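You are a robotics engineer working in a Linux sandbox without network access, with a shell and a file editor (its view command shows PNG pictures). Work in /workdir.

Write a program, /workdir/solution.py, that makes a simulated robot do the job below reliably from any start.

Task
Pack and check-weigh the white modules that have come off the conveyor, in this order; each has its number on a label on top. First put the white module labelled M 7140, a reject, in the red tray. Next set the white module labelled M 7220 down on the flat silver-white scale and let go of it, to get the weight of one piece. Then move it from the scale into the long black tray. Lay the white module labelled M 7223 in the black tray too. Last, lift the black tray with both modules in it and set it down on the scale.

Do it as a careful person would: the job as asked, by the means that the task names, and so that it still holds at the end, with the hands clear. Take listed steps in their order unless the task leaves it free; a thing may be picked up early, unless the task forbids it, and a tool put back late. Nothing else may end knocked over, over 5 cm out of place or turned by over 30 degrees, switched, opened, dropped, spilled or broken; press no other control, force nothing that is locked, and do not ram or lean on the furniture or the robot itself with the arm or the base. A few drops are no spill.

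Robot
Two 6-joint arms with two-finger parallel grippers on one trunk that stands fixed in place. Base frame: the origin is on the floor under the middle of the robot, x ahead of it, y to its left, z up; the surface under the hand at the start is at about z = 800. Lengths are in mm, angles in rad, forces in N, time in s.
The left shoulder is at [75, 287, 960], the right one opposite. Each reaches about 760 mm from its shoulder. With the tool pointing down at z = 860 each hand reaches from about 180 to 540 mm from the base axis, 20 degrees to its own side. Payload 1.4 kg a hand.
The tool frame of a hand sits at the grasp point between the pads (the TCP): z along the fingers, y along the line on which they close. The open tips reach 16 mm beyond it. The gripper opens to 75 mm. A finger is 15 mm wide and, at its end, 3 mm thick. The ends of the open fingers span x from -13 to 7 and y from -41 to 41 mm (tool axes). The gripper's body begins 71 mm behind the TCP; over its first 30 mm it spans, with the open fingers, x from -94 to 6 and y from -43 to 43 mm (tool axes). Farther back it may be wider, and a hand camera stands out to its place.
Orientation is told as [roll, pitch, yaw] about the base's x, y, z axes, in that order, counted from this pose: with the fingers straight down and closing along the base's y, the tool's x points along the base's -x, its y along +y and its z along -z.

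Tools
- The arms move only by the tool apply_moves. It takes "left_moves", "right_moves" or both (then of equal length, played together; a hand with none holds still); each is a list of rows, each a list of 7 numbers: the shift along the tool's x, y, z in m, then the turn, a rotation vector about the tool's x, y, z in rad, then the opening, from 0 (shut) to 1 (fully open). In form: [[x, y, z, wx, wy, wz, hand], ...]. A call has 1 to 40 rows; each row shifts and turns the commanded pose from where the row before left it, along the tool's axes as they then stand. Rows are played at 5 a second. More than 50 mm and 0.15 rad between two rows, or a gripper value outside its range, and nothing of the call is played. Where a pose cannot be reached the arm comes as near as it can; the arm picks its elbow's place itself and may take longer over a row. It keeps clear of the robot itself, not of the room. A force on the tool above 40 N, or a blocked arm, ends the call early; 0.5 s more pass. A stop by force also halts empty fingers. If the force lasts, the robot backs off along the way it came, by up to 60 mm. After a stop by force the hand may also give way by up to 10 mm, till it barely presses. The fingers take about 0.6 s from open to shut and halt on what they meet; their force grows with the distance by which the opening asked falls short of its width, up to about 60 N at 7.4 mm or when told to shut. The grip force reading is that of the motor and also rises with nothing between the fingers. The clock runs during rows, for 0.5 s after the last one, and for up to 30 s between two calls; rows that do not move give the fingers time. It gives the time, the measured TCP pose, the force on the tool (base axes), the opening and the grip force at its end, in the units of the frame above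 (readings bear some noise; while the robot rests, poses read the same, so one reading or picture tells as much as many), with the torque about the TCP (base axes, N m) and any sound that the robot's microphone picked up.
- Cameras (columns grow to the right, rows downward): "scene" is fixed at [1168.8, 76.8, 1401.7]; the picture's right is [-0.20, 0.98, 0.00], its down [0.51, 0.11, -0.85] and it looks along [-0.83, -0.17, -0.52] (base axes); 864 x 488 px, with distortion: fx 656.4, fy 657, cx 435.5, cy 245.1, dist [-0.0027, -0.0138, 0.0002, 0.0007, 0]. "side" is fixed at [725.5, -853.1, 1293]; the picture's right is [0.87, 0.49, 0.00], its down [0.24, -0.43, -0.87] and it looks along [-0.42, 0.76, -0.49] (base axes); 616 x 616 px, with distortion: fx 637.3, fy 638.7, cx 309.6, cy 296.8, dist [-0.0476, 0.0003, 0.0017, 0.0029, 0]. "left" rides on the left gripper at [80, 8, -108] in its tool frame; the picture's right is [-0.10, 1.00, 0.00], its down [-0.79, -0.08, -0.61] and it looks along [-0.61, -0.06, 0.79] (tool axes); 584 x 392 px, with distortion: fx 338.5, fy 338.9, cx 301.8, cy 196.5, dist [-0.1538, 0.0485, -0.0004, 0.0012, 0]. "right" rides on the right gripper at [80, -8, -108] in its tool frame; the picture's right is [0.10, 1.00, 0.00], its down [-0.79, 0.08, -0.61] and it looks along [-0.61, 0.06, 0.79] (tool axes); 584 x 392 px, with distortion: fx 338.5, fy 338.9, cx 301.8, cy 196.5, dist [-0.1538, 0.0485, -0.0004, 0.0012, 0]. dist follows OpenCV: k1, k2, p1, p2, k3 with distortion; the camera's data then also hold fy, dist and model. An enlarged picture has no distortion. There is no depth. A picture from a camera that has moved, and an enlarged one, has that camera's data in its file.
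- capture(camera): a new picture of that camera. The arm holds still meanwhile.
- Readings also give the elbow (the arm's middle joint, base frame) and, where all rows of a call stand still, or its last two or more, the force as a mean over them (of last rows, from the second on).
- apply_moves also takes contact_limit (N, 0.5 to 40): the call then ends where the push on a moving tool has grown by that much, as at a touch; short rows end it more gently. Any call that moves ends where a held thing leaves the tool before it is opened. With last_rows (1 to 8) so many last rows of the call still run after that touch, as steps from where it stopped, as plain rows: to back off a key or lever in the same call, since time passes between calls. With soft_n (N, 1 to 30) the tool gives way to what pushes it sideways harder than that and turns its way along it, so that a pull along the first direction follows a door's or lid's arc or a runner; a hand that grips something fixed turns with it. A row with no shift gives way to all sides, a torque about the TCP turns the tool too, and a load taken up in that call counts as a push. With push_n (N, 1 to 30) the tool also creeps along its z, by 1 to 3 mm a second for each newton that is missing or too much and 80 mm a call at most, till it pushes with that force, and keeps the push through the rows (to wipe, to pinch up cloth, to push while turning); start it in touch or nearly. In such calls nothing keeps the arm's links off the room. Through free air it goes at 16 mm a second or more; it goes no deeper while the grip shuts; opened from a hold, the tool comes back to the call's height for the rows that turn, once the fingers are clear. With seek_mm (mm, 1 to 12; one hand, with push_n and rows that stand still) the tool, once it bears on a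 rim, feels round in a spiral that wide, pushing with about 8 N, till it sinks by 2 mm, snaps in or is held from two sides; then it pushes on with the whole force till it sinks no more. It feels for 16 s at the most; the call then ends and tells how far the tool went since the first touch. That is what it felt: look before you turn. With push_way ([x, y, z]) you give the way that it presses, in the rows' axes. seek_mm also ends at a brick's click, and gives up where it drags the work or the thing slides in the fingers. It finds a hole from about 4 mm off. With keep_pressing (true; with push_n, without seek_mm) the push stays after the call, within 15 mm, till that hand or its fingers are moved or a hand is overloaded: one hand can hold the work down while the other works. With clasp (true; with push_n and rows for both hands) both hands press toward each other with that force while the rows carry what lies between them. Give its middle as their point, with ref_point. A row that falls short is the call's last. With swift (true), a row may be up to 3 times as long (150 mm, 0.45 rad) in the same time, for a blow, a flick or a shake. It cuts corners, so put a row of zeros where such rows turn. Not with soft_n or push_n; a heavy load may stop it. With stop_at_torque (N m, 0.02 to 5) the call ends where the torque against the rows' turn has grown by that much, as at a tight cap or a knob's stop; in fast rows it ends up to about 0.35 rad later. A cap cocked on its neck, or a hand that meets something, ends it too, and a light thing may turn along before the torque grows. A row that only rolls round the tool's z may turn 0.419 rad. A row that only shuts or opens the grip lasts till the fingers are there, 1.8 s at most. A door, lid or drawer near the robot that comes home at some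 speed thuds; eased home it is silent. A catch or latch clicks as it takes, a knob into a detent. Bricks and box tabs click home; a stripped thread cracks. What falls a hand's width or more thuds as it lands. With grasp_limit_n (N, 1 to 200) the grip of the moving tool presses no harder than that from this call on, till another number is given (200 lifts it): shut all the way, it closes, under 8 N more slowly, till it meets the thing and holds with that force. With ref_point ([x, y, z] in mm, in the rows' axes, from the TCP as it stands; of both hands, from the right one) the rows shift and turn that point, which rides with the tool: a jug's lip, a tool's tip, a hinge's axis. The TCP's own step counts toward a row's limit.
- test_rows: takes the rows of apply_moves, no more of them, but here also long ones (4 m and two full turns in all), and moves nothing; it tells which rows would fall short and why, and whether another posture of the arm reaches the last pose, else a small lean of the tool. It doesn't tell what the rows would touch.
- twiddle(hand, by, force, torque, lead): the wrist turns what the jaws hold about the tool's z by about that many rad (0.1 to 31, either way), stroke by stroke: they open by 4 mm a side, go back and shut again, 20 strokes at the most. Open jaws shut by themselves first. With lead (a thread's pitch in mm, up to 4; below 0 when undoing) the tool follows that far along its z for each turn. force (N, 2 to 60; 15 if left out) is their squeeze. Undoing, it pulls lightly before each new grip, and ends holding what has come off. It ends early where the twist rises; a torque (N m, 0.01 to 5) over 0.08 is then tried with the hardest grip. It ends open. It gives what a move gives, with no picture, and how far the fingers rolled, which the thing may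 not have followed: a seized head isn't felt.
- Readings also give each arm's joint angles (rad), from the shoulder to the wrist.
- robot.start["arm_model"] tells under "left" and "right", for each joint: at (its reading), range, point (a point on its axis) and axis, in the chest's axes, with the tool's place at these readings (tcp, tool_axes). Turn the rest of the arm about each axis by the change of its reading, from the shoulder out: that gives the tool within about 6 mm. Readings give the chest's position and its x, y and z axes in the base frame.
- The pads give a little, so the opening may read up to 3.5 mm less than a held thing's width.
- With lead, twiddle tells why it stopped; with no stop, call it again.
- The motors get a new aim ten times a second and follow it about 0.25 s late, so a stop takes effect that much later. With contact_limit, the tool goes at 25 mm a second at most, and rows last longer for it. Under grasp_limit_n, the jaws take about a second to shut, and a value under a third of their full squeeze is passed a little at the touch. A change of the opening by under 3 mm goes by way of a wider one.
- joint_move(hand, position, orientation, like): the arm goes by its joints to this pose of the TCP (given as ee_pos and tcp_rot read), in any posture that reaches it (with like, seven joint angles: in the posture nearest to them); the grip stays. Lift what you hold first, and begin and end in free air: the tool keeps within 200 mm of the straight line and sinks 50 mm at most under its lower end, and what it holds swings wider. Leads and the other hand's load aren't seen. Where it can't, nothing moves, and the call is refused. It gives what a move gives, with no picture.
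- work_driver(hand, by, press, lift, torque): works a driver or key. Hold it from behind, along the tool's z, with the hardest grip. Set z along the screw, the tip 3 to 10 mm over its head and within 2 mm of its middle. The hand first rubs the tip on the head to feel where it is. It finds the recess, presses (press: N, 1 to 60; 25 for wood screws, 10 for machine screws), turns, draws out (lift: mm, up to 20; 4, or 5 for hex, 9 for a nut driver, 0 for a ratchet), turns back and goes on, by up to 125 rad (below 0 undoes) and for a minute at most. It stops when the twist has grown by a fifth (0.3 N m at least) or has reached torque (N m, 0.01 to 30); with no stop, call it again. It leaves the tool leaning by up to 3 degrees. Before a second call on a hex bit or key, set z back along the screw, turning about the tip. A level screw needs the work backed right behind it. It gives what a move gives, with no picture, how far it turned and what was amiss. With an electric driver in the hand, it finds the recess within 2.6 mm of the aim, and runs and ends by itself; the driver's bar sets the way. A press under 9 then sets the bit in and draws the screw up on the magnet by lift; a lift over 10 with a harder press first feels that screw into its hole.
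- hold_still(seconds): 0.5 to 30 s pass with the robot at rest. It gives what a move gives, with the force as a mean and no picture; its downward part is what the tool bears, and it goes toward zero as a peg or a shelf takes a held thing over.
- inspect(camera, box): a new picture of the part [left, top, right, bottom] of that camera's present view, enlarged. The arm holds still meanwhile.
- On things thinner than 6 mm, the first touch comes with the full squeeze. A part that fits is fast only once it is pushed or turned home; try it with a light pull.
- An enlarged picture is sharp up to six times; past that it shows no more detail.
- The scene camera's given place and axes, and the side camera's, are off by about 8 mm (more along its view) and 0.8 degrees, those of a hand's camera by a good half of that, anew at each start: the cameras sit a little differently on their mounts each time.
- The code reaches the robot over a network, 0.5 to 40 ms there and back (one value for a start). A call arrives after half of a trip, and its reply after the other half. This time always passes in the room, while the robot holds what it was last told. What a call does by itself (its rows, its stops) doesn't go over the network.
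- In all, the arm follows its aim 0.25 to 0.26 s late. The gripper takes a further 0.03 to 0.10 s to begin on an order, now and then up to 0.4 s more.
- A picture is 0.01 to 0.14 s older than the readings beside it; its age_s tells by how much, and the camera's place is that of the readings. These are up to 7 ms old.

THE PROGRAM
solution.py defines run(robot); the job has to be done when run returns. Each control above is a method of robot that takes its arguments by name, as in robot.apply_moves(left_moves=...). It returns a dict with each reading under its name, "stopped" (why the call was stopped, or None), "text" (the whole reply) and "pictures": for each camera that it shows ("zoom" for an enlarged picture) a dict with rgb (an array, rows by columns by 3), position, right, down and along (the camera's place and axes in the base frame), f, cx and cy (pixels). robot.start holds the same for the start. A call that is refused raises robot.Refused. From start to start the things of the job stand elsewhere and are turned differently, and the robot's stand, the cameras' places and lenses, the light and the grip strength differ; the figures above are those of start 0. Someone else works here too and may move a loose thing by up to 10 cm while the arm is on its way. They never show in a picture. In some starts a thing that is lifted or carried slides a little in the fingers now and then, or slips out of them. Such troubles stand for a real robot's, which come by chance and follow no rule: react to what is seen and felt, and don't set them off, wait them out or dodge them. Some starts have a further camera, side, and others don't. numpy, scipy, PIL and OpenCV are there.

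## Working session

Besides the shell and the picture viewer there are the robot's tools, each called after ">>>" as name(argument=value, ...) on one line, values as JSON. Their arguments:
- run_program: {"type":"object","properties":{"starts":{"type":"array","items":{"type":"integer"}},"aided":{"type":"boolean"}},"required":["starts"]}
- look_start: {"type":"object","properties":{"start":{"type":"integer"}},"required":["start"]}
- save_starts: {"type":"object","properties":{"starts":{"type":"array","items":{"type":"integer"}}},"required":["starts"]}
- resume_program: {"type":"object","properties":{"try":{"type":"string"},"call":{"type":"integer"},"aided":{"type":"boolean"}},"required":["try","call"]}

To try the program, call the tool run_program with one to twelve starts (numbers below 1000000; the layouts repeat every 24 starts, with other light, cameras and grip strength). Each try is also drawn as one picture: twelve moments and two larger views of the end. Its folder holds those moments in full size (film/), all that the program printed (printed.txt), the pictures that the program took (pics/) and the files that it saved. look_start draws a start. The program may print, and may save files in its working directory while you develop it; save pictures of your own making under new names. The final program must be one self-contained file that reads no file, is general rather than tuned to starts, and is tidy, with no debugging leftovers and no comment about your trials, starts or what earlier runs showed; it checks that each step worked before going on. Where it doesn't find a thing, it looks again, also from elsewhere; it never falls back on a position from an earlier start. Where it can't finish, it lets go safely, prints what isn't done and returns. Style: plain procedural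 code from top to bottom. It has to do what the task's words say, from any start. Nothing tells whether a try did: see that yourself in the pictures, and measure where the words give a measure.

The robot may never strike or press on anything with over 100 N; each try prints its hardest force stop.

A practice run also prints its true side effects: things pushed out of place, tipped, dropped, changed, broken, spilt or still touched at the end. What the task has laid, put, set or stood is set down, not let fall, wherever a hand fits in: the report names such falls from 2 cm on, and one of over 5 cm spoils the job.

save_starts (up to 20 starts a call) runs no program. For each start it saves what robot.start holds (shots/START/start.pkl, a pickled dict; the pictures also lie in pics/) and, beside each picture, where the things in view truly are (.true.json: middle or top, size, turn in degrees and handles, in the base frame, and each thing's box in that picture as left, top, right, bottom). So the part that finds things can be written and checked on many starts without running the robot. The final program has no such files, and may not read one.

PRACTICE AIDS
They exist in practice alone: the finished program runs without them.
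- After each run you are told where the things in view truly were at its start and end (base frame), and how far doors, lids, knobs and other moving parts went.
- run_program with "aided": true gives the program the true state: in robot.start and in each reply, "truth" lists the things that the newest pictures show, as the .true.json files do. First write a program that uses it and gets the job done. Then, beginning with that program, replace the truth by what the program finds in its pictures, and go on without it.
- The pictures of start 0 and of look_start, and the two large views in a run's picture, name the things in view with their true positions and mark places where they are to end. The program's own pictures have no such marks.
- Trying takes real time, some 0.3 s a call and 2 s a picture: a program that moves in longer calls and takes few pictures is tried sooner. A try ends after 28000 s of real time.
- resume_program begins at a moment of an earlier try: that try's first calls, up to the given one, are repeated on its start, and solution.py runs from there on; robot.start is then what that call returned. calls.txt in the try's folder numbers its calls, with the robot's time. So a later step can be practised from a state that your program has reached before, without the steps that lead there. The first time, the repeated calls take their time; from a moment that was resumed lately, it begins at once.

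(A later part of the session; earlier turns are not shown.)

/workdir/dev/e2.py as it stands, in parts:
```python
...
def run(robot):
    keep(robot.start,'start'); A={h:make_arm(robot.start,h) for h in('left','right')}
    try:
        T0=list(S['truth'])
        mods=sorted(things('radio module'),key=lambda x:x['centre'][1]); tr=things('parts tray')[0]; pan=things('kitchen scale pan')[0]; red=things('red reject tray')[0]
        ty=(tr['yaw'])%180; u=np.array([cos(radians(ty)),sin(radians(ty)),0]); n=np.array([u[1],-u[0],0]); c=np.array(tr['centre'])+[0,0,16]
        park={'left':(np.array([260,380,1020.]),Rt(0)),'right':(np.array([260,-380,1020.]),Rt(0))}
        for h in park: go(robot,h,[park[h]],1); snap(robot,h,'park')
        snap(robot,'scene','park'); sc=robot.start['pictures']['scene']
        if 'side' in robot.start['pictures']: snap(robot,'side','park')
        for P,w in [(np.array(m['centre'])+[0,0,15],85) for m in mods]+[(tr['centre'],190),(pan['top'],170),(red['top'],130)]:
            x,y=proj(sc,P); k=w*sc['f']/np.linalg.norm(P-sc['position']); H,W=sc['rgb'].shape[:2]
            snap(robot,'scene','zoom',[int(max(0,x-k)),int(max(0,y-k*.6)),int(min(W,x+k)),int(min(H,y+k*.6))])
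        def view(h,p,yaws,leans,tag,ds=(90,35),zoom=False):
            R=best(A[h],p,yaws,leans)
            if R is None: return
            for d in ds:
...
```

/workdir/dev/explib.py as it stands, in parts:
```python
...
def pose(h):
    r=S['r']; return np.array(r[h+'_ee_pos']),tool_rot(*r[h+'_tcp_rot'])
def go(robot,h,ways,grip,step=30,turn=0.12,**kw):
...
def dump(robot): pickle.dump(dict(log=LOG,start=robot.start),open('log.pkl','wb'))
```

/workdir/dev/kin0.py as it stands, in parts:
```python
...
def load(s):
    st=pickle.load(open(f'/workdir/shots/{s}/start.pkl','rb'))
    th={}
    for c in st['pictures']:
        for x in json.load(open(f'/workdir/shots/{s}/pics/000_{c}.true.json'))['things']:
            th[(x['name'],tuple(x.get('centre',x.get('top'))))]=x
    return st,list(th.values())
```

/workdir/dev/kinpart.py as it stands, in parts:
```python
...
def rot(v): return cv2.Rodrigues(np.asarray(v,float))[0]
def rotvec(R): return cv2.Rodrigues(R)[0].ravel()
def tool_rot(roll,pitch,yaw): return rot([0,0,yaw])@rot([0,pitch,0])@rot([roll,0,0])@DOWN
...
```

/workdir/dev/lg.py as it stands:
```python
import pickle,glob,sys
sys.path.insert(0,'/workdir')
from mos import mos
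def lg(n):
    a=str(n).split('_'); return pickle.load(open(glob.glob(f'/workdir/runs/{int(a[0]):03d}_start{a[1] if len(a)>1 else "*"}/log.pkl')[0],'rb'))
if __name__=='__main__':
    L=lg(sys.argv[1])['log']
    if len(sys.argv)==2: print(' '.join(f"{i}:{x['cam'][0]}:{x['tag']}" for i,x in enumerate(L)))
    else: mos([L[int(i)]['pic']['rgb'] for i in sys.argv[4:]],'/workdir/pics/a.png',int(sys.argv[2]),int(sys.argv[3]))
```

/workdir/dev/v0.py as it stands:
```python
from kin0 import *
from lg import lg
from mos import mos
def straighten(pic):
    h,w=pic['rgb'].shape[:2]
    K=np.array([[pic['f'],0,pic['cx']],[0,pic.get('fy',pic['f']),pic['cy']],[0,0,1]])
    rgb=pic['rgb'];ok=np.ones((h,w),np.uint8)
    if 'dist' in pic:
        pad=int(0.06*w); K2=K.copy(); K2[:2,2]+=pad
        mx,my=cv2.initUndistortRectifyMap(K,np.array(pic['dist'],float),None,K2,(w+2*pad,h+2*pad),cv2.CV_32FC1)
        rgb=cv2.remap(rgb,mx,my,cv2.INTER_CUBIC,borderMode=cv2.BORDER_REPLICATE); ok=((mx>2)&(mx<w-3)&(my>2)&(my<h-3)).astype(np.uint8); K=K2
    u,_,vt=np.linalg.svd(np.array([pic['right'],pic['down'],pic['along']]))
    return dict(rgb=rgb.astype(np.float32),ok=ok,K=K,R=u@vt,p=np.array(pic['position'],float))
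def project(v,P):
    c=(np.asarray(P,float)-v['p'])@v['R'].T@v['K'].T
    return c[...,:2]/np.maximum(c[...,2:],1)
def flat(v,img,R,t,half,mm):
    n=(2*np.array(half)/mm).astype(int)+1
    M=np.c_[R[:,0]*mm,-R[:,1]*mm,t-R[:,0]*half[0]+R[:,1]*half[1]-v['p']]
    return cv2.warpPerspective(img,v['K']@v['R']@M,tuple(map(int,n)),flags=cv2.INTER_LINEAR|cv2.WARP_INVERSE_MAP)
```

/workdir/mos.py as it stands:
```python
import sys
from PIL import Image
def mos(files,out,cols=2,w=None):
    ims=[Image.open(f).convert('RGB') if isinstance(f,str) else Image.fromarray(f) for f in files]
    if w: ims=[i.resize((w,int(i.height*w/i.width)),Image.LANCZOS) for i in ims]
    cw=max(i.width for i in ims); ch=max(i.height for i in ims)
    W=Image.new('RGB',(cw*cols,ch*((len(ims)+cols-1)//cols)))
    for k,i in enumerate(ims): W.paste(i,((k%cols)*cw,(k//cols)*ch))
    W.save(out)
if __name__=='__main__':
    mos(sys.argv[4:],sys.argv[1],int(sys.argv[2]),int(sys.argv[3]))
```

View /workdir/pics/a.png

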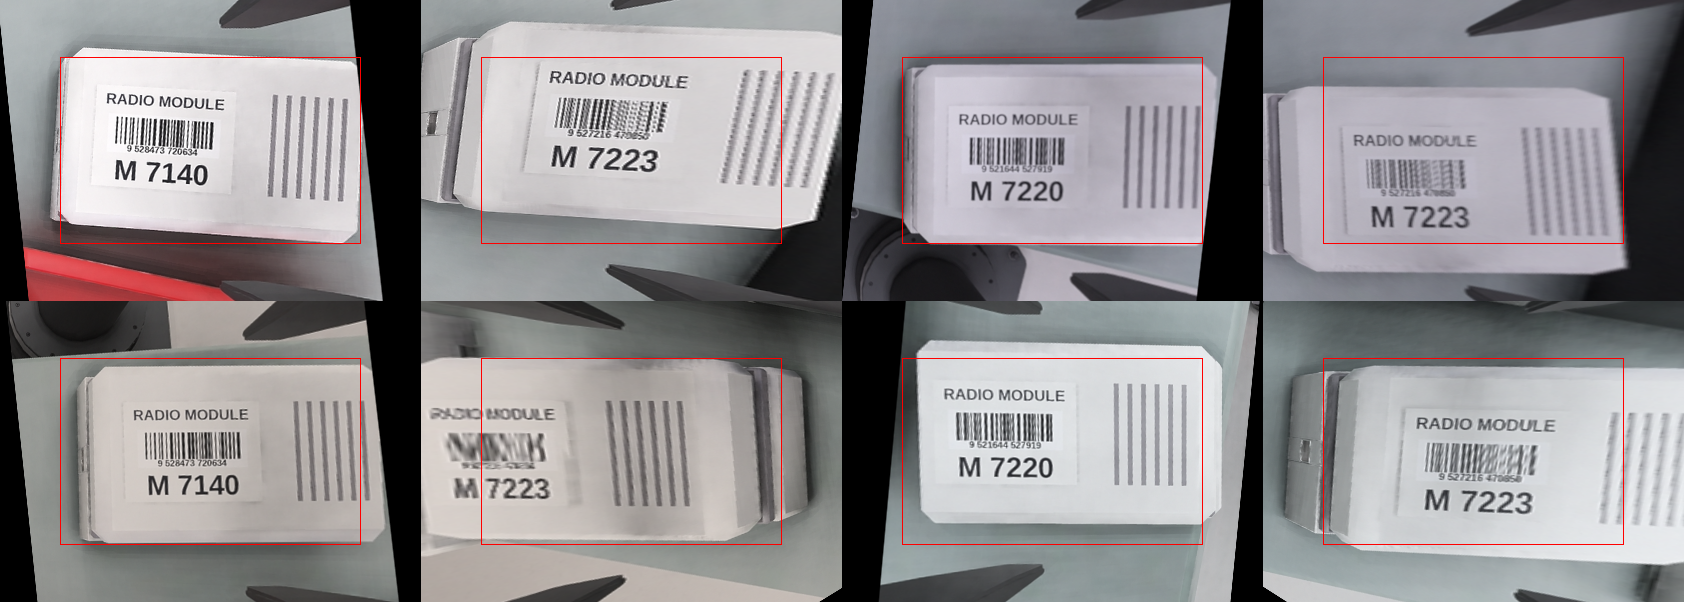

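```bash
cd /workdir/dev; cat > v1.py <<'E'
from v0 import *
UP=np.array([0,0,1.])
def ring(a,b,r,z,n=4):
    return np.array([[sx*(a-r)+r*cos(w),sy*(b-r)+r*sin(w),z] for k,(sx,sy) in enumerate([(1,1),(-1,1),(-1,-1),(1,-1)]) for w in np.linspace(k*pi/2,(k+1)*pi/2,n)])
def dark_patch(x0,x1,y0,y1,z):
    c=[(x0,y0,z),(x1,y0,z),(x1,y1,z),(x0,y1,z)]
    return [(c[i],c[(i+1)%4]) for i in range(4)]
def bright(rgb): return np.log(rgb.mean(2)+20)
def sample(img,uv): return cv2.remap(img,uv[...,0].astype(np.float32),uv[...,1].astype(np.float32),cv2.INTER_LINEAR)
def edge_points(v,model,R,t,inner,gap):
    """model points, image normals (towards the brighter side), signed flag"""
    pts=model['hull']; uv=project(v,pts@R.T+t).astype(np.float32)
    i=cv2.convexHull(uv,clockwise=True,returnPoints=False).ravel()
    a,b=pts[i],pts[np.roll(i,-1)]; sign=np.full(len(a),model['sign']); ids=-np.ones(len(a),int)
    if inner and len(model['lines']):
        L=np.array(model['lines'],float); a,b=np.r_[a,L[:,0]],np.r_[b,L[:,1]]; sign=np.r_[sign,np.ones(len(L))]; ids=np.r_[ids,np.arange(len(L))]
    n=np.maximum(np.round(np.linalg.norm(b-a,axis=1)/gap).astype(int),(ids>=0))
    k=np.repeat(np.arange(len(a)),n); s=(np.arange(len(k))-np.repeat(np.cumsum(n)-n,n)+.5)/n[k]
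    P=a[k]+(b-a)[k]*s[:,None]
    uv=project(v,P@R.T+t); d=project(v,(P+(b-a)[k]*.01)@R.T+t)-uv; d/=np.linalg.norm(d,axis=1)[:,None]+1e-9
    return P,uv,np.c_[-d[:,1],d[:,0]],sign[k],ids[k]
def fit(v,img,model,R,t,z0,stilt,sz,widths,dbg=None):
    t0=t.copy(); f=v['K'][0,0]
    for wmm,inner in widths:
        ppm=f/max((t-v['p'])@v['R'][2],60)
        w=int(max(2.5,wmm*ppm)+.5); g=cv2.GaussianBlur(img,(0,0),max(.7,w/9))
        P,uv,n,sign,ids=edge_points(v,model,R,t,inner,model['gap'])
        s=np.arange(-w-2,w+3); line=uv[:,None]+s[None,:,None]*n[:,None]; tang=n[:,None,::-1]*[1,-1]*max(1,.6*ppm)
        prof=sum(sample(g,line+k*tang) for k in(-1,0,1))/3
        ok=sample(v['ok'].astype(np.float32),line)>.99
        d=(prof[:,2:]-prof[:,:-2])/2*max(.7,w/9)/.7; d=np.where(sign[:,None]==0,np.abs(d),d*sign[:,None])*(ok[:,2:]&ok[:,:-2])
        seen=ok[:,w+2]&ok[:,w]&ok[:,w+4]
        l,c,r=d[:,:-2],d[:,1:-1],d[:,2:]
        peak=(c>=l)&(c>r)&(l!=0)&(r!=0); off=s[2:-2]+.5*(l-r)/np.minimum(l-2*c+r,-1e-6)
        strength=np.where(peak&(c>model['weak']),c/(c+model['firm']),0)*seen[:,None]
        if seen.sum()<8: return R,t,0,0
        cur=np.zeros(len(P))
        for it in range(6):
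            sig=max(.8,w*(.7,.5,.4,.3,.25,.2)[it])
            e=off-cur[:,None]; sc=strength/(1+(e/sig)**2)**(1 if it<3 else 1.5); j=sc.argmax(1); rows=np.arange(len(P))
            res=e[rows,j]; wt=strength[rows,j]/(1+(res/sig)**2)**2/(max(1.5,.35*w)**2)*.25
            W=P@R.T; cam=(W+t-v['p'])@v['R'].T; q=cam[:,:2]/cam[:,2:]
            G=np.c_[n,-(n*q).sum(1)]*f/cam[:,2:]@v['R']
            Jm=np.c_[G,np.cross(W,G)]
            tilt=np.cross(UP,R[:,2]); pw=1/np.array([100,100,sz,stilt,stilt,1])**2; pr=np.r_[t[:2]-t0[:2],t[2]-z0,tilt[:2],0]
            x=np.linalg.solve(Jm.T@(Jm*wt[:,None])+np.diag(pw),Jm.T@(wt*res)-pw*pr)
            t=t+x[:3]; R=rot(x[3:])@R; cur=((project(v,P@R.T+t)-uv)*n).sum(1)
    e=off-cur[:,None]; hit=(strength*np.exp(-(e/max(1.5,.7*ppm))**2/2)).max(1)
    if dbg is not None: dbg.update(P=P,n=n,seen=seen,res=e[rows,j],wt=wt,ids=ids,hit=hit,J=Jm,ppm=ppm)
    return R,t,hit[seen].mean(),seen.mean()
def overlay(v,R,t,dbg,size=None):
    im=np.clip(v['rgb'],0,255).astype(np.uint8).copy(); im[v['ok']==0]//=2
    uv=project(v,dbg['P']@R.T+t)
    for p,h,s in zip(uv,dbg['hit'],dbg['seen']):
        if s: cv2.circle(im,tuple(int(x*16) for x in p),16,(0,220,0) if h>.3 else (255,0,255),-1,cv2.LINE_AA,4)
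    return im
def module_model(p):
    vx,vp,vw,vl,b0,b1,b2,b3,zl,ch=p
    lines=[l for k in range(6) for l in dark_patch(vx+k*vp-vw,vx+k*vp+vw,-vl,vl,30)]+dark_patch(b0,b1,b2,b3,30)
    return dict(hull=np.r_[ring(50,31,.5,0,2),ring(50,31,.5,14,2),ring(50,31,ch,zl,2),ring(50-ch,31-ch,0,30,1)],lines=lines,sign=-1,gap=3,weak=.004,firm=.015)
E
cat > g2.py <<'E'
from v1 import *
p=[21.5,4.6,.8,17,-31,2,-1,8,26,4]
M=module_model(p)
ims=[];tops=[]
for run,idx in(('6_7',[4,5,6,12,24]),('6_11',[4,5,6,12,24]),('6_20',[4,6])):
    L=lg(run)['log']
    for i in idx:
        v=straighten(L[i]['pic']); ms=[x for x in L[i]['truth'] if x['name']=='radio module']
        m=min(ms,key=lambda x:np.linalg.norm(project(v,x['centre'])-np.array(v['ok'].shape[::-1])/2))
        best=None;img=bright(v['rgb'])
        for dx in(-12,0,12):
          for dy in(-12,0,12):
            d={};r=fit(v,img,M,rot([0,0,radians(m['yaw'])]),np.array(m['centre'])+[dx,dy,-15],800,.05,10,[(12,0),(6,0),(3,0),(1.5,0),(1,0)],d)
            if best is None or r[2]>best[0][2]: best=r,d
        (R,t,sc,seen),d=best; print(run,i,np.round(t-m['centre']+15*UP,1),np.round(np.degrees(np.cross(UP,R[:,2])[:2]),1),round(sc,2))
        ims.append(overlay(v,R,t,d)); tops.append(flat(v,v['rgb'],R,t+30*R[:,2],(55,35),1/5).astype(np.uint8))
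mos(ims,'../pics/a.png',4,480); mos(tops,'../pics/b.png',4); pickle.dump(tops,open('tops.pkl','wb'))
E
python3 g2.py
```

```text
6_7 4 [-3.9 -0.2 -2.9] [ 2.5 -2.7] 0.65
6_7 5 [ 2.  -2.6  4.3] [-3.2 -1.9] 0.83
6_7 6 [-12.5  14.5  -8.1] [ 0.4 -0.5] 0.76
6_7 12 [-2.7  3.6 -0.7] [ 2.1 -0.7] 0.91
6_7 24 [ 0.2 -7.2  0.2] [-0.7 -1. ] 0.84
6_11 4 [-0.8 -4.8  7.6] [-0.  -0.5] 0.61
6_11 5 [-5.8 -3.5  2.2] [ 0.6 -3.6] 0.78
6_11 6 [18.9  4.2 -0.3] [ 0.1 -0. ] 0.61
6_11 12 [ 1.7 13.2 -2.9] [ 0.1 -1.6] 0.86
6_11 24 [-0.3 -7.2 -0.7] [-1.5 -1.5] 0.78
6_20 4 [5.8 7.4 8.8] [ 0.9 -2.2] 0.82
6_20 6 [-1.1 10.6  2.2] [ 1.3 -3.9] 0.79
```

View /workdir/pics/a.png

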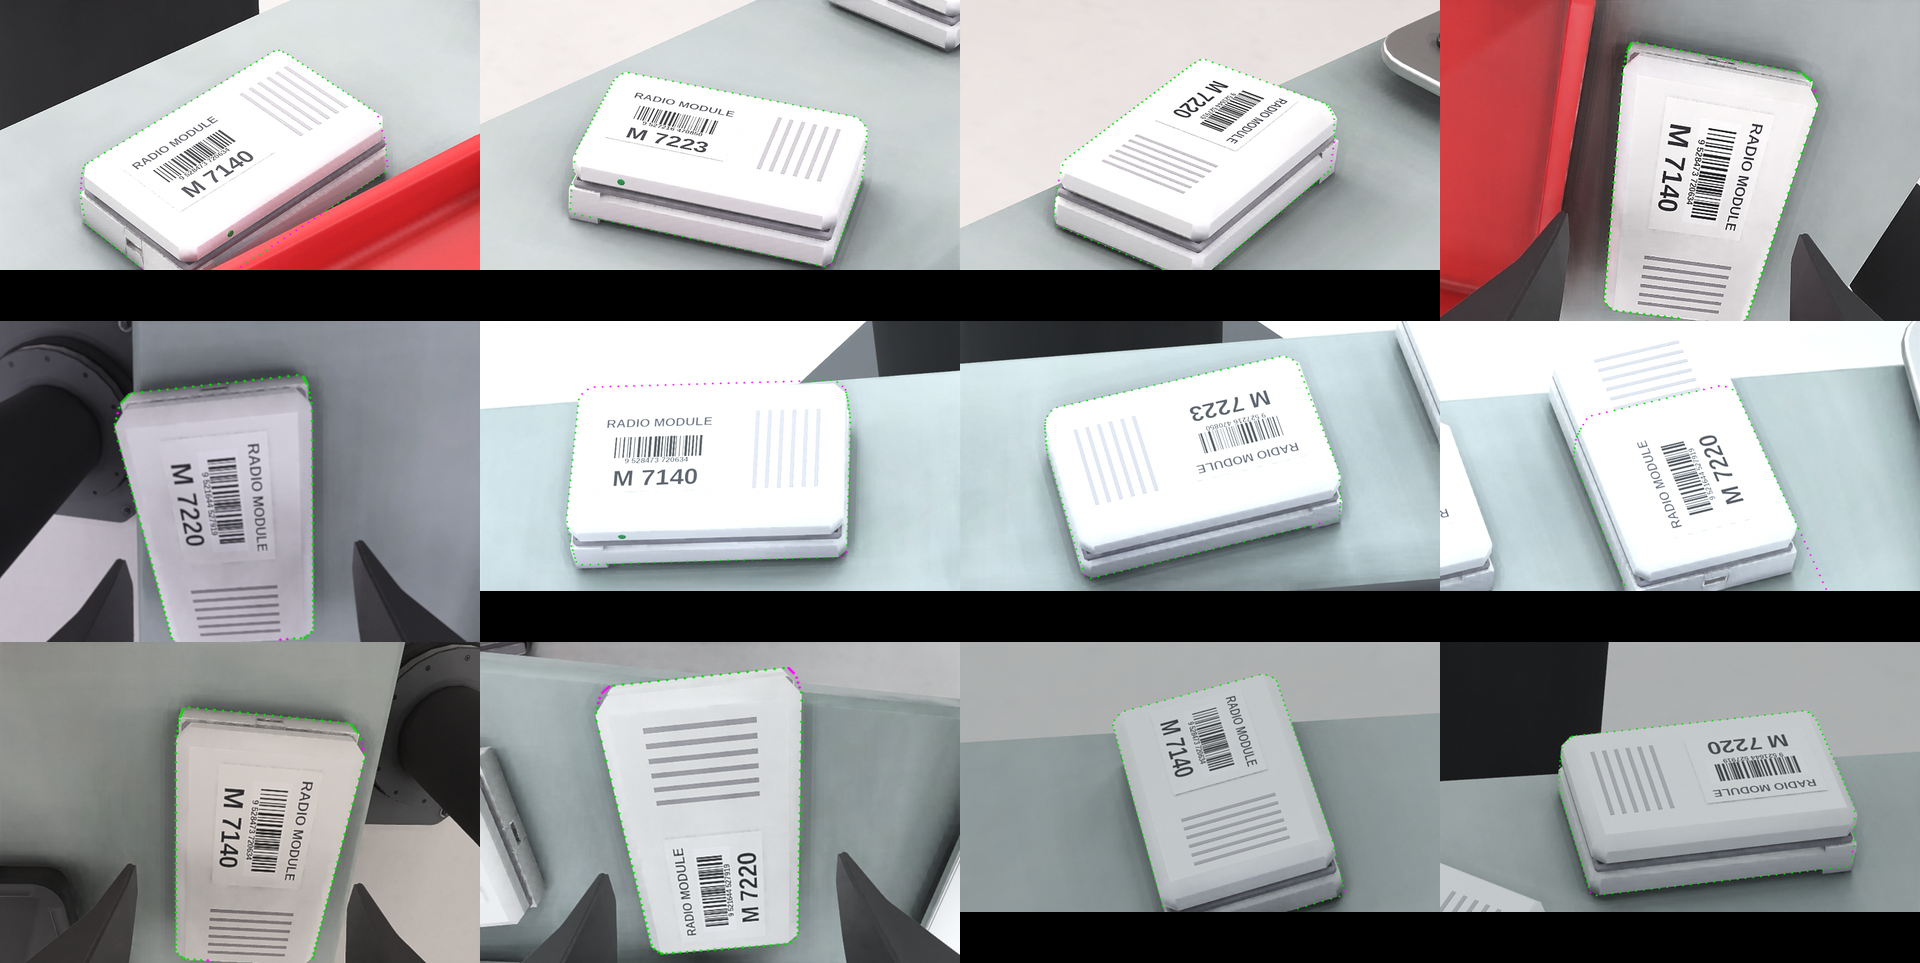

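```bash
cd /workdir/dev; cat > g3.py <<'E'
from v1 import *
from scipy.optimize import least_squares
def mm(p):
    vx,vp,vw,vl,vy,b0,b1,b2,b3,zl,ch,zb,la,lb,ct,zt=p
    lines=[l for k in range(6) for l in dark_patch(vx+k*vp-vw,vx+k*vp+vw,vy-vl,vy+vl,zt)]+dark_patch(b0,b1,b2,b3,30.3)
    return dict(hull=np.r_[ring(50,31,.5,zb,2),ring(50,31,.5,14,2),ring(la,lb,ch,zl,2),ring(la-ct,lb-ct,0,30,1)],lines=lines,sign=-1,gap=3,weak=.004,firm=.015)
tops=pickle.load(open('tops.pkl','rb'))
for k in(3,4,8,9,1,6):
    g=tops[k].mean(2); g=g/np.percentile(g,80)
    row=g[175-60:175+60,:].mean(0); xs=np.arange(len(row))/5-55
    mins=[round(xs[i],1) for i in range(340,520) if row[i]==row[i-8:i+9].min() and row[i]<.95]
    col=g[:,380:490].mean(1); ys=35-np.arange(len(col))/5; th=(col[120:230].mean()+np.median(col[55:80]))/2; yy=ys[70:280][col[70:280]<th]
    col=g[:,140:270].mean(1)[60:290]; dk=col<.88; e=np.nonzero(np.diff(dk))[0]
    r2=g[140:165,70:340].mean(0)<.8
    print(k,mins,yy.max(),yy.min(),np.round(ys[60:290][e],1),xs[70:340][r2].min(),xs[70:340][r2].max())
E
python3 g3.py 2>&1 | sed 's/np.float64//g'
```

```text
3 [(17.6), (22.2), (26.6), (31.2), (35.8), (40.4)] 17.0 -16.799999999999997 [ 14.6  11.2   7.   -2.4  -2.6  -4.8  -7.8 -14.4] -34.0 -1.7999999999999972
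4 [(17.8), (22.4), (27.0), (31.4), (36.0), (40.6), (47.6), (47.8), (48.0), (48.2), (48.4), (48.6), (48.8)] 16.8 -16.799999999999997 [ 14.   10.6   6.2  -5.2  -8.4 -15. ] -33.8 -2.799999999999997
8 [(17.8), (22.6), (27.0), (31.6), (36.0), (40.8), (47.8), (48.0), (48.2), (48.4), (48.6), (48.8)] 17.2 -16.799999999999997 [ 14.8  11.4   7.   -2.2  -2.4  -4.4  -7.6 -14.2] -33.6 -1.6000000000000014
9 [(19.2), (23.8), (27.4), (31.8), (36.4), (40.8)] 16.8 -17.200000000000003 [ 14.4  11.    6.6  -2.6  -3.   -5.   -8.2 -14.8] -34.0 -2.6000000000000014
1 [(18.6), (23.2), (27.8), (32.2), (36.8), (41.4)] 16.2 -20.799999999999997 [ 14.   10.2   5.6  -4.4  -4.8  -7.  -10.6 -17.8 -20.4 -21. ] -34.2 -3.6000000000000014
6 [(18.8), (23.4), (27.0), (31.6), (37.0), (41.6)] 19.8 -15.799999999999997 [ 16.6  13.2   8.4  -1.   -1.6  -1.8  -2.2  -3.4  -7.   -8.8  -9.8 -13.8] -34.0 -3.200000000000003
```

```bash
cd /workdir/dev; cat > v2.py <<'E'
from v1 import *
def mm(p):
    vx,vp,vw,vl,b0,b1,b3,zl,ch,zb,la,lb,ct,zt,ba,bb=p
    lines=[l for k in range(6) for l in dark_patch(vx+k*vp-vw,vx+k*vp+vw,-vl,vl,zt)]+dark_patch(b0,b1,-2,b3,30.3)[1:]
    return dict(hull=np.r_[ring(ba,bb,.5,zb,2),ring(ba,bb,.5,14,2),ring(la,lb,ch,zl,2),ring(la-ct,lb-ct,0,30,1)],lines=lines,sign=-1,gap=3,weak=.004,firm=.015)
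def mtemplate(mmpx):
    T=np.ones((520,900),np.float32)
    def box(x0,x1,y0,y1,g): T[int(260-10*y1):int(260-10*y0),int(450+10*x0):int(450+10*x1)]=g
    box(16,43,-17,17,.88); box(-37,1,11,14.6,.65); box(-34,-2,-2.3,6.8,.55); box(-30,-6,-5,-2.3,.75); box(-33,-3,-14.5,-7.8,.62)
    T=cv2.GaussianBlur(T,(0,0),15)
    return cv2.resize(T,(int(90/mmpx)|1,int(52/mmpx)|1),interpolation=cv2.INTER_AREA)
def msearch(v,c,half,z,yaws,mmpx=1.5):
    T=mtemplate(mmpx); g=v['rgb'].mean(2); best=[]
    ppm=v['K'][0,0]/np.linalg.norm(np.r_[c[:2],z]-v['p']); g=cv2.GaussianBlur(g,(0,0),max(.3,ppm*mmpx*.5))
    for y in yaws:
        R=rot([0,0,y]); o=flat(v,g,R,np.r_[c[:2],z],(half+45,half+26),mmpx); o=cv2.GaussianBlur(o,(0,0),.8)
        s=cv2.matchTemplate(o,T,cv2.TM_CCOEFF_NORMED); _,m,_,l=cv2.minMaxLoc(s)
        best.append((m,y,np.r_[c[:2],z-30]+R@[l[0]*mmpx-half,half-l[1]*mmpx,0]))
    return max(best,key=lambda b:b[0])
E
cat > g4.py <<'E'
from v2 import *
import time
p=np.array([18,4.6,.8,17,-34,-2,6.8,26,4,0,50,31,4,30,50,31.])
D=[];M=mm(p)
for run in('6_7','6_11','6_20',5):
    L=lg(run)['log']
    for i,x in enumerate(L):
        if not(x['tag'].startswith('mod') or x['tag'].endswith(('hoverz','near'))and x['tag'][0]=='m' or (x['tag']=='zoom' and i<7)): continue
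        v=straighten(x['pic']); ms=[m for m in x['truth'] if m['name']=='radio module']
        m=min(ms,key=lambda m:np.linalg.norm(project(v,m['centre'])-np.array(v['ok'].shape[::-1])*[.5,.4]))
        z0=m['foot_top_z'][0]
        sc,y,t=msearch(v,np.array(m['centre']),40,z0+30,np.radians(m['yaw']+np.arange(-10,11,5)))
        img=bright(v['rgb']); d={}
        scene=x['cam']=='scene'
        R,t,q,seen=fit(v,img,M,rot([0,0,y]),t,z0,.015 if scene else .06,8,[(6,0),(3,0),(2,1),(1,1)],d)
        print(run,i,x['cam'],x['tag'],round(sc,2),np.round(t-m['centre']+15*UP,1),np.round(np.degrees(np.cross(UP,R[:,2])[:2]),1),round(q,2)) if q<.6 else 0
        if q>.6: D.append((v,img,R,t,z0,scene))
print(len(D))
def total(p):
    M=mm(p); return np.mean([fit(v,img,M,R,t,z0,.015 if s else .06,8,[(1,1)])[2] for v,img,R,t,z0,s in D])
t0=time.time();b=total(p);print(b,time.time()-t0)
for st in(.5,.25,.12):
    for k in range(len(p)):
        s=st*[1,.1,.3,1,1,1,1,2,2,3,1,1,2,1,1,1][k]
        if k==11: continue
        for sg in(1,-1):
            ok=False
            while True:
                q=p.copy();q[k]+=sg*s;c=total(q)
                if c>b+2e-4: p,b,ok=q,c,True
                else: break
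            if ok: break
    M=mm(p); D=[(v,img,*fit(v,img,M,R,t,z0,.015 if s else .06,8,[(1.5,1),(1,1)])[:2],z0,s) for v,img,R,t,z0,s in D]; b=total(p)
    print(b,np.round(p,2).tolist())
pickle.dump(np.mean([flat(v,v['rgb'].mean(2)/np.percentile(v['rgb'],90),R,t+30.3*R[:,2],(55,35),1/8) for v,img,R,t,z0,s in D if v['K'][0,0]>500],0),open('avg.pkl','wb'))
E
python3 g4.py
```

```text
6_7 26 left mod 35 0.89 [ -0.  -12.3   3. ] [-1.7 -1.5] 0.6
6_11 4 scene zoom 0.91 [-1.5 -4.9  6.7] [ 0.1 -0. ] 0.56
6_11 25 left mod 90 0.31 [ -6.2 -43.4   0.5] [-0.5 -0.3] 0.16
6_11 26 left mod 35 0.74 [ -0.5 -13.7   6.4] [-2.  -2.4] 0.56
6_20 11 right mod 35 0.5 [ 1.1 -4.5  4.5] [1.3 0. ] 0.29
6_20 12 right mod z 0.28 [-14.7 -50.    3.6] [0.4 0.1] 0.1
6_20 13 right mod 90 0.84 [-4.6 -7.2 10.9] [-0.4  0.6] 0.58
6_20 14 right mod 35 0.78 [-1.3 -2.4 10.4] [-0.4  1.2] 0.43
6_20 24 left mod z 0.35 [-42.4  21.   -0.1] [0.  0.7] 0.09
5 23 left m2b hoverz 0.89 [18.1  1.2  0.5] [-0.1 -3. ] 0.57
5 24 left m2b near 0.89 [10.3 -2.6  5.6] [ 0.1 -3.1] 0.41
39
0.7664170710657847 0.08346390724182129
0.7819523749431632 [18.0, 4.55, 0.95, 17.0, -34.0, -2.5, 6.3, 26.0, 5.0, 1.5, 50.0, 31.0, 4.0, 30.0, 50.0, 31.0]
0.7868487169507254 [18.0, 4.52, 0.88, 17.0, -34.0, -2.5, 6.3, 26.0, 5.0, 2.25, 50.0, 31.0, 4.5, 30.0, 50.25, 30.75]
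0.7874659852414662 [18.0, 4.52, 0.88, 17.0, -34.0, -2.5, 6.42, 26.0, 5.0, 2.25, 50.0, 31.0, 4.5, 30.0, 50.13, 30.75]
```

```bash
cd /workdir/dev; cat > g5.py <<'E'
from v2 import *
p=np.array([18,4.52,.85,17,-34,-2.5,6.5,26,5,2,50,31,4.5,30,50,31.]);M=mm(p)
ims=[]
for run,i in(('6_7',26),('6_11',25),('6_11',26),('6_20',11),('6_20',14),('6_20',24),(5,23),(5,24)):
    x=lg(run)['log'][i]
    v=straighten(x['pic']); ms=[m for m in x['truth'] if m['name']=='radio module']
    m=min(ms,key=lambda m:np.linalg.norm(np.array(m['centre'])-x['read'][x['cam']+'_ee_pos']))
    z0=m['foot_top_z'][0]
    sc,y,t=msearch(v,np.array(m['centre']),60,z0+30,np.radians(m['yaw']+np.arange(-10,11,5)))
    img=bright(v['rgb']); d={}
    R,t,q,seen=fit(v,img,M,rot([0,0,y]),t,z0,.06,8,[(6,0),(3,0),(2,1),(1,1)],d); print(sc,q)
    ims.append(overlay(v,R,t,d))
a=pickle.load(open('avg.pkl','rb')); ims.append(np.clip(a*240,0,255).astype(np.uint8))
mos(ims,'../pics/a.png',3,600)
E
python3 g5.py
```

```text
0.8930264115333557 0.5905905644192163
0.7718849182128906 0.4232345280784641
0.7302385568618774 0.5784810162576092
0.494454950094223 0.2969600649079398
0.7783195972442627 0.42019590402235046
0.36652496457099915 0.0784869613544464
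0.9000717401504517 0.5401965966701958
0.8867114782333374 0.322109035200987
```

View /workdir/pics/a.png

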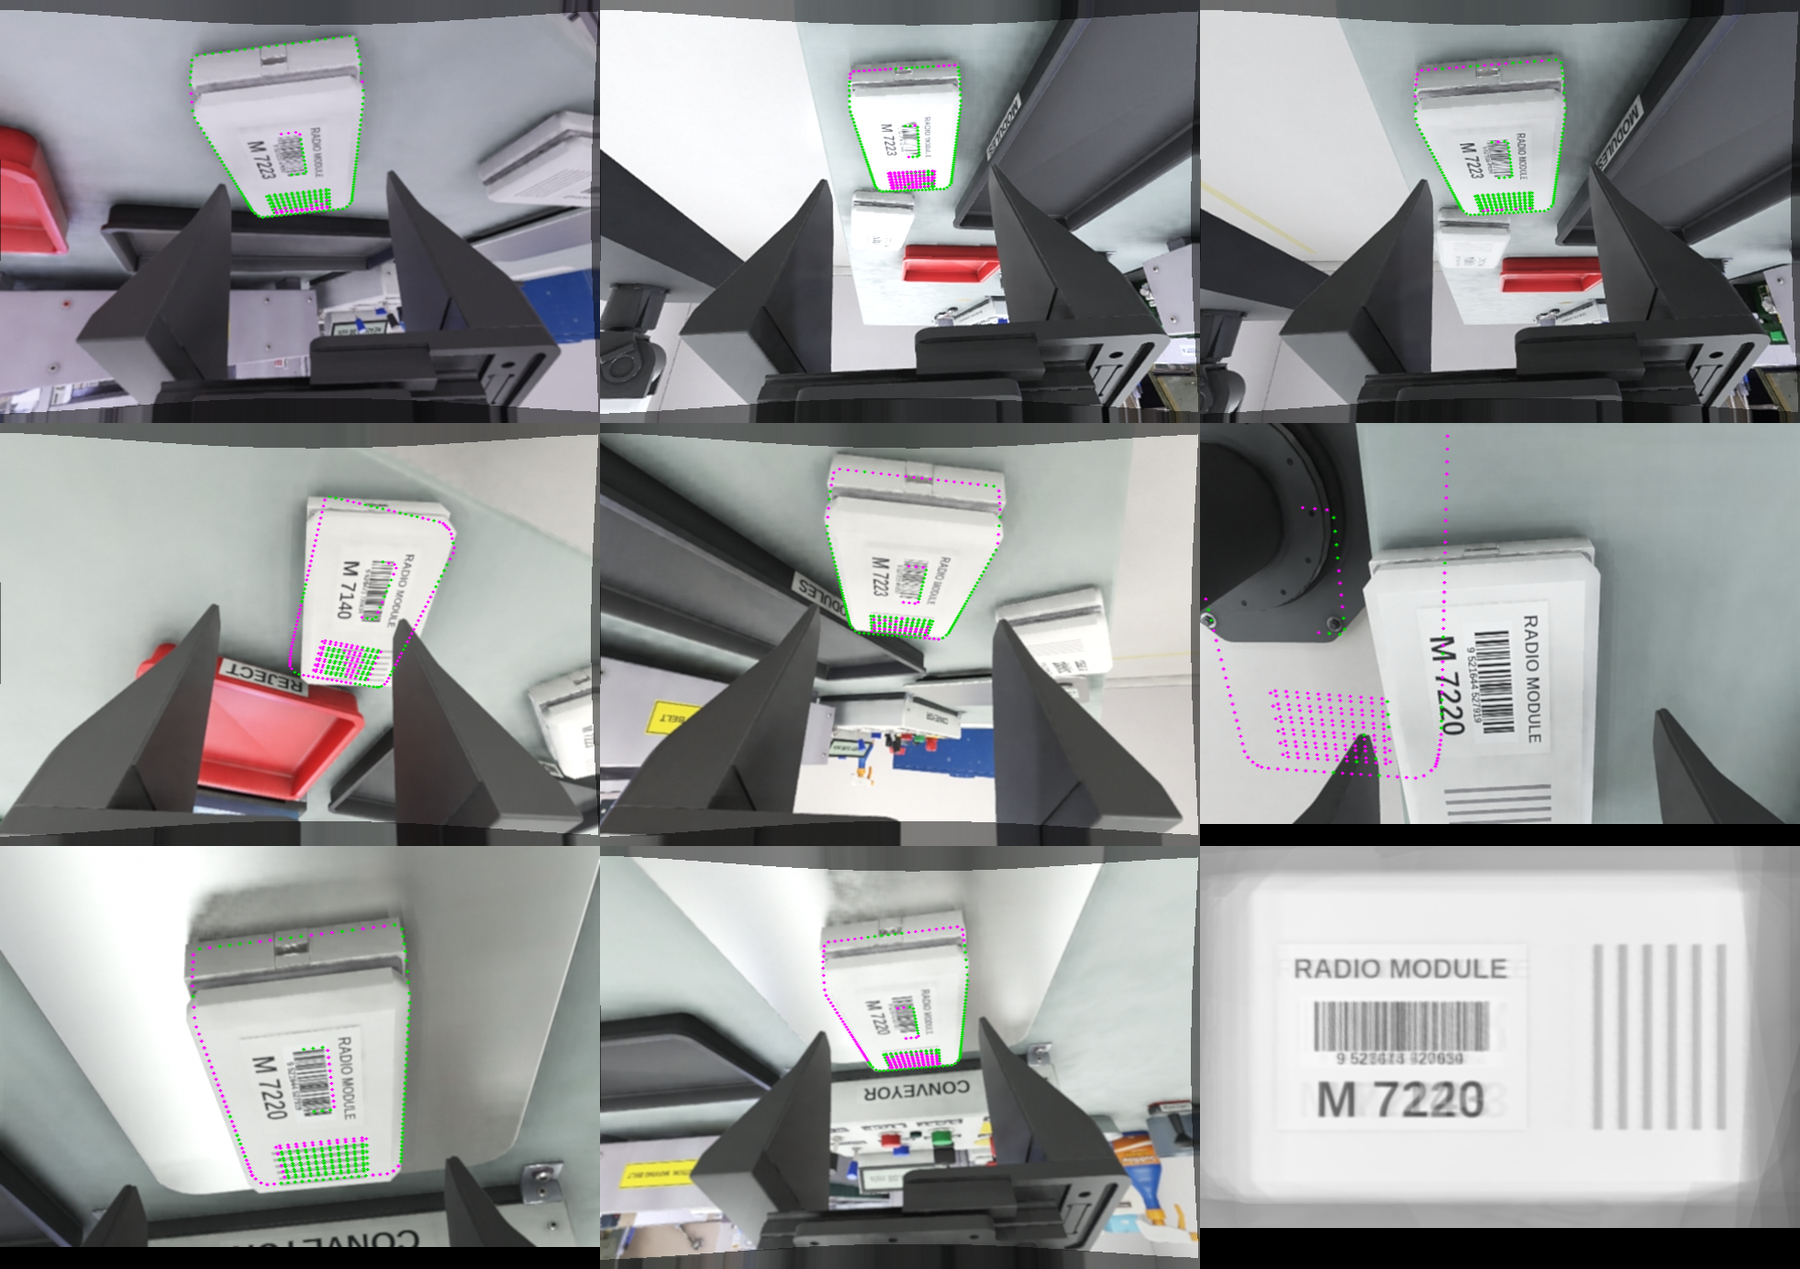

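```bash
cd /workdir/dev; cat > f1.py <<'E'
from v2 import *
def toolview(pic,read,h):
    v=straighten(pic); R=tool_rot(*read[h+'_tcp_rot']); v['p']=R.T@(v['p']-read[h+'_ee_pos']); v['R']=v['R']@R; return v
def back(v,uv,axis,val):
    d=np.c_[uv,np.ones(len(uv))]@np.linalg.inv(v['K']).T@v['R']; return v['p']+d*((val-v['p'][axis])/d[:,axis])[:,None]
if __name__=='__main__':
  for h in('left','right'):
    V=[]
    for s in range(40):
        st,_=load(s); V.append(toolview(st['pictures'][h],st,h))
    tips=[]
    for v in V:
        g=v['rgb'].max(2); m=(g<.55*np.percentile(g[100:250],70)).astype(np.uint8); o=[]
        for sy in(-1,1):
            c=project(v,[-3,sy*38.5,16]); seed=project(v,[-2,sy*44,-15]).astype(int)
            x0,y0=(c-[30,35]).astype(int); sub=m[y0:y0+75,x0:x0+60]; n,lab=cv2.connectedComponents(sub)
            k=np.bincount(lab[-5:].ravel())[1:].argmax()+1 if lab[-5:].any() else 1
            ys,xs=np.nonzero(lab==k); o+=[xs[ys<=ys.min()+1].mean()+x0-c[0],ys.min()+y0-c[1]] if len(ys) else [np.nan]*2
        tips.append(o)
    tips=np.array(tips); good=(tips[:,[1,3]]>-30).all(1); print(h,good.sum(),np.round(np.mean(tips[good],0),1),np.round(np.std(tips[good],0),1))
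    ims=[]
    for k in np.argsort(np.abs(tips-np.mean(tips[good],0)).sum(1))[:2]:
        v=V[k]; print(k,tips[k]); im=v['rgb'].astype(np.uint8)[150:420,100:580].copy(); im=cv2.resize(im,None,fx=2,fy=2,interpolation=cv2.INTER_CUBIC)
        for x in range(100,580,50): cv2.putText(im,str(x),((x-100)*2,12),0,.4,(255,0,0)); cv2.line(im,((x-100)*2,0),((x-100)*2,540),(255,255,0),1)
        for y in range(150,420,50): cv2.putText(im,str(y),(0,(y-150)*2),0,.4,(255,0,0)); cv2.line(im,(0,(y-150)*2),(960,(y-150)*2),(255,255,0),1)
        ims.append(im)
    if h=='left': a=ims
  mos(a+ims,'../pics/a.png',2)
E
python3 f1.py
```

```text
left 26 [ -7.  -15.7   6.7 -18.6] [5.2 5.4 8.8 4.7]
21 [ -7.08718782 -15.71150745   4.45072773 -17.49202288]
16 [ -9.33331107 -17.56164874   4.54590378 -19.22869837]
right 33 [ -1.8 -16.6   6.1 -15.7] [7.5 7.6 6.4 7.3]
38 [  2.19186383 -15.57614137   5.78455875 -16.04166767]
31 [ -0.97770495 -18.73883517  10.7840442  -18.07375892]
```

View /workdir/pics/a.png

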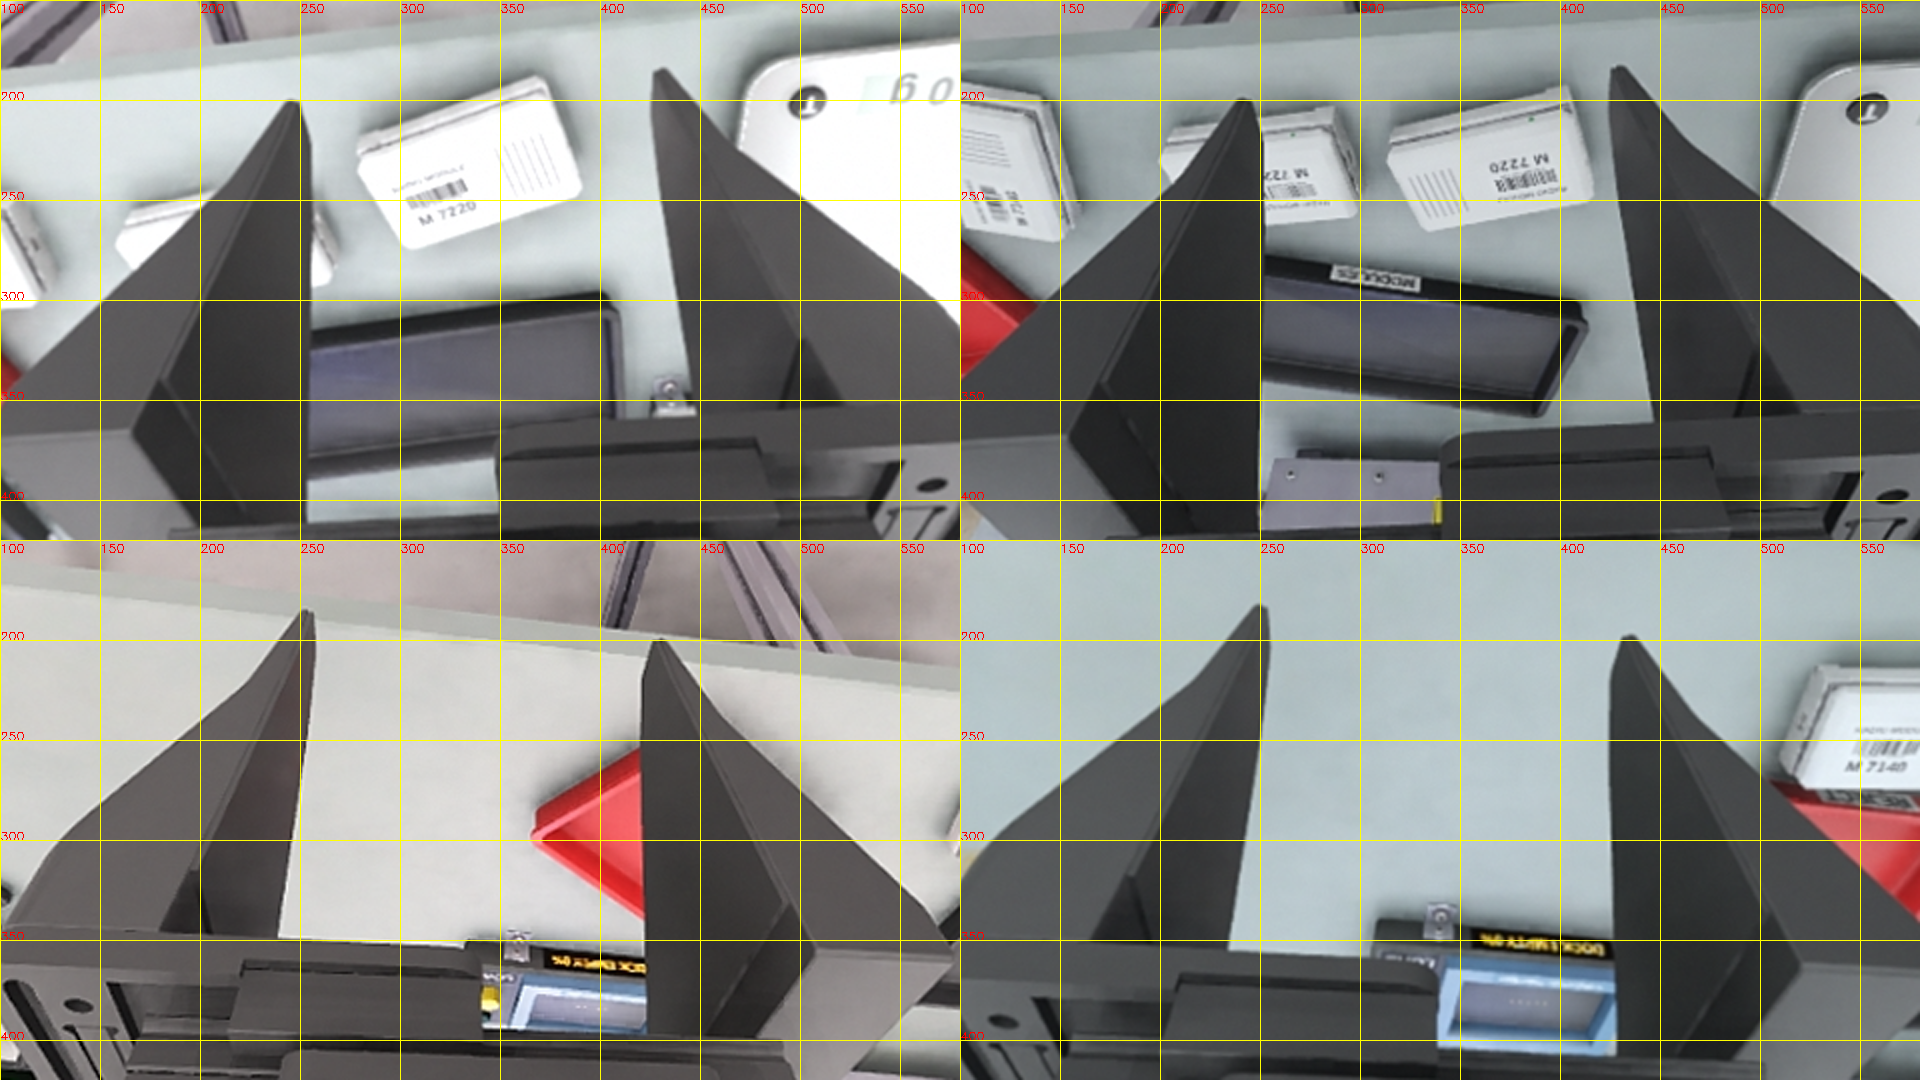

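```bash
cd /workdir/dev; cat > f2.py <<'E'
from f1 import *
st,_=load(38); v=toolview(st['pictures']['right'],st,'right')
print(back(v,np.array([[256,186],[257,205],[239,348.]]),1,-37.5).round(1),back(v,np.array([[427,200],[420,218],[422,340.]]),1,37.5).round(1))
print(back(v,np.array([[249,186],[225,221],[127,303.],[433,200],[460,238],[560,332]]),0,6).round(1))
E
python3 f2.py
```

```text
[[ -1.4 -37.5  25.9]
 [-11.7 -37.5  25.8]
 [-51.1 -37.5 -24.6]] [[  5.5  37.5  15. ]
 [ -5.3  37.5  16.8]
 [-35.6  37.5 -26.2]]
[[  6.  -37.6  13.2]
 [  6.  -40.9 -11.7]
 [  6.  -56.1 -49.9]
 [  6.   39.9  14.6]
 [  6.   44.3 -10.7]
 [  6.   61.2 -50.4]]
```

```bash
cd /workdir/dev; cat > f3.py <<'E'
from f1 import *
def fm(p,g=37.5):
    xa,za,xb,zb,xc,zc,yo,yd,zd,ye,ze=p
    pts=np.array([[xc,g,zc],[xb,g,zb],[xa,g,za],[xa,g+yo,za],[6,g+yd,zd],[6,g+ye,ze]])
    a=[(pts[i],pts[i+1]) for i in range(5)]; q=pts*[1,-1,1]; b=[(q[i+1],q[i]) for i in range(5)]
    return dict(hull=np.array([[0,0,0],[0,.1,0],[.1,0,0.]]),lines=a+b,sign=1,gap=2,weak=.01,firm=.03)
V=[]
for h in('left','right'):
    for s in range(40):
        st,_=load(s); v=toolview(st['pictures'][h],st,h); V.append((v,np.log(v['rgb'].max(2)+20)))
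p=np.array([5,16,-8,19,-40,-25,1.5,5,-11,21,-50.])
I=np.eye(3)
def full(p):
    M=fm(p); return [max((fit(v,img,M,I,np.array([dx,dy,0.]),0,.005,4,[(5,1),(2,1),(1,1)]) for dx in(-3,3) for dy in(-3,3)),key=lambda r:r[2]) for v,img in V]
F=full(p); print(np.mean([f[2] for f in F]))
def total(p):
    M=fm(p); G=[fit(v,img,M,f[0],f[1],0,.005,4,[(1.5,1)]) for (v,img),f in zip(V,F)]
    return np.mean([g[2] for g in G])-.003*(np.mean([g[1] for g in G],0)**2).sum()
for st in(2,1,.5,.25):
    b=total(p)
    for k in range(len(p)):
        for sg in(1,-1):
            ok=False
            while True:
                q=p.copy();q[k]+=sg*st*(.4 if k in(6,7) else 1);c=total(q)
                if c>b+2e-4: p,b,ok=q,c,True
                else: break
            if ok: break
    F=full(p); T=np.array([f[1] for f in F]); print(round(b,3),np.round(p,2).tolist(),T.mean(0).round(1),T.std(0).round(1),np.round(np.percentile([f[2] for f in F],[0,5,50]),2))
print(np.degrees([rotvec(f[0]) for f in F]).std(0))
E
python3 f3.py
```

```text
0.09530078537811629
0.099 [7.0, 14.0, -6.0, 19.0, -38.0, -21.0, 1.5, 5.0, -11.0, 21.0, -46.0] [ 0.4 -0.1 -0.1] [5.2 4.7 0.4] [0.04 0.06 0.09]
0.107 [8.0, 14.0, -5.0, 18.0, -37.0, -21.0, 1.9, 5.0, -11.0, 21.0, -46.0] [-0.1 -0.3 -0. ] [5.9 4.4 0.4] [0.05 0.05 0.1 ]
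0.108 [8.0, 14.0, -5.0, 17.5, -37.0, -21.0, 1.9, 4.8, -11.0, 21.5, -46.0] [ 0.4 -0.6 -0.1] [5.4 4.4 0.4] [0.05 0.06 0.1 ]
0.106 [8.25, 14.0, -4.75, 17.5, -37.0, -21.0, 1.9, 4.8, -11.0, 21.5, -46.0] [ 0.4 -0.2 -0.1] [5.2 4.4 0.4] [0.05 0.05 0.1 ]
[1.69556492e-03 1.78524171e-03 6.66342361e+00]
```

```bash
cd /workdir/dev; sed -i 's/a=\[(pts\[i\],pts\[i+1\]) for i in range(5)\]; q=pts\*\[1,-1,1\]; b=\[(q\[i+1\],q\[i\])/a=[(pts[i+1],pts[i]) for i in range(5)]; q=pts*[1,-1,1]; b=[(q[i],q[i+1])/' f3.py; python3 f3.py
```

```text
0.7985462792311899
0.791 [5.0, 16.0, -8.0, 17.0, -38.0, -25.0, 1.5, 5.8, -13.0, 21.0, -50.0] [ 2.3 -0.1  0. ] [4.  2.6 3.9] [0.38 0.73 0.84]
0.805 [5.0, 15.0, -8.0, 17.0, -38.0, -25.0, 1.9, 5.8, -13.0, 21.0, -49.0] [ 2.1 -0.1  0.1] [3.9 2.6 3.9] [0.31 0.72 0.84]
0.81 [5.0, 15.0, -8.0, 17.0, -37.5, -24.5, 1.9, 6.2, -13.0, 21.0, -48.5] [ 1.9 -0.1 -0. ] [4.  2.6 3.9] [0.39 0.69 0.85]
0.816 [5.0, 15.25, -7.5, 17.0, -37.25, -24.5, 2.0, 6.3, -13.0, 21.0, -48.5] [ 1.8 -0.1  0.1] [4.1 2.6 3.9] [0.39 0.75 0.85]
[0.01651309 0.033751   0.83500379]
```

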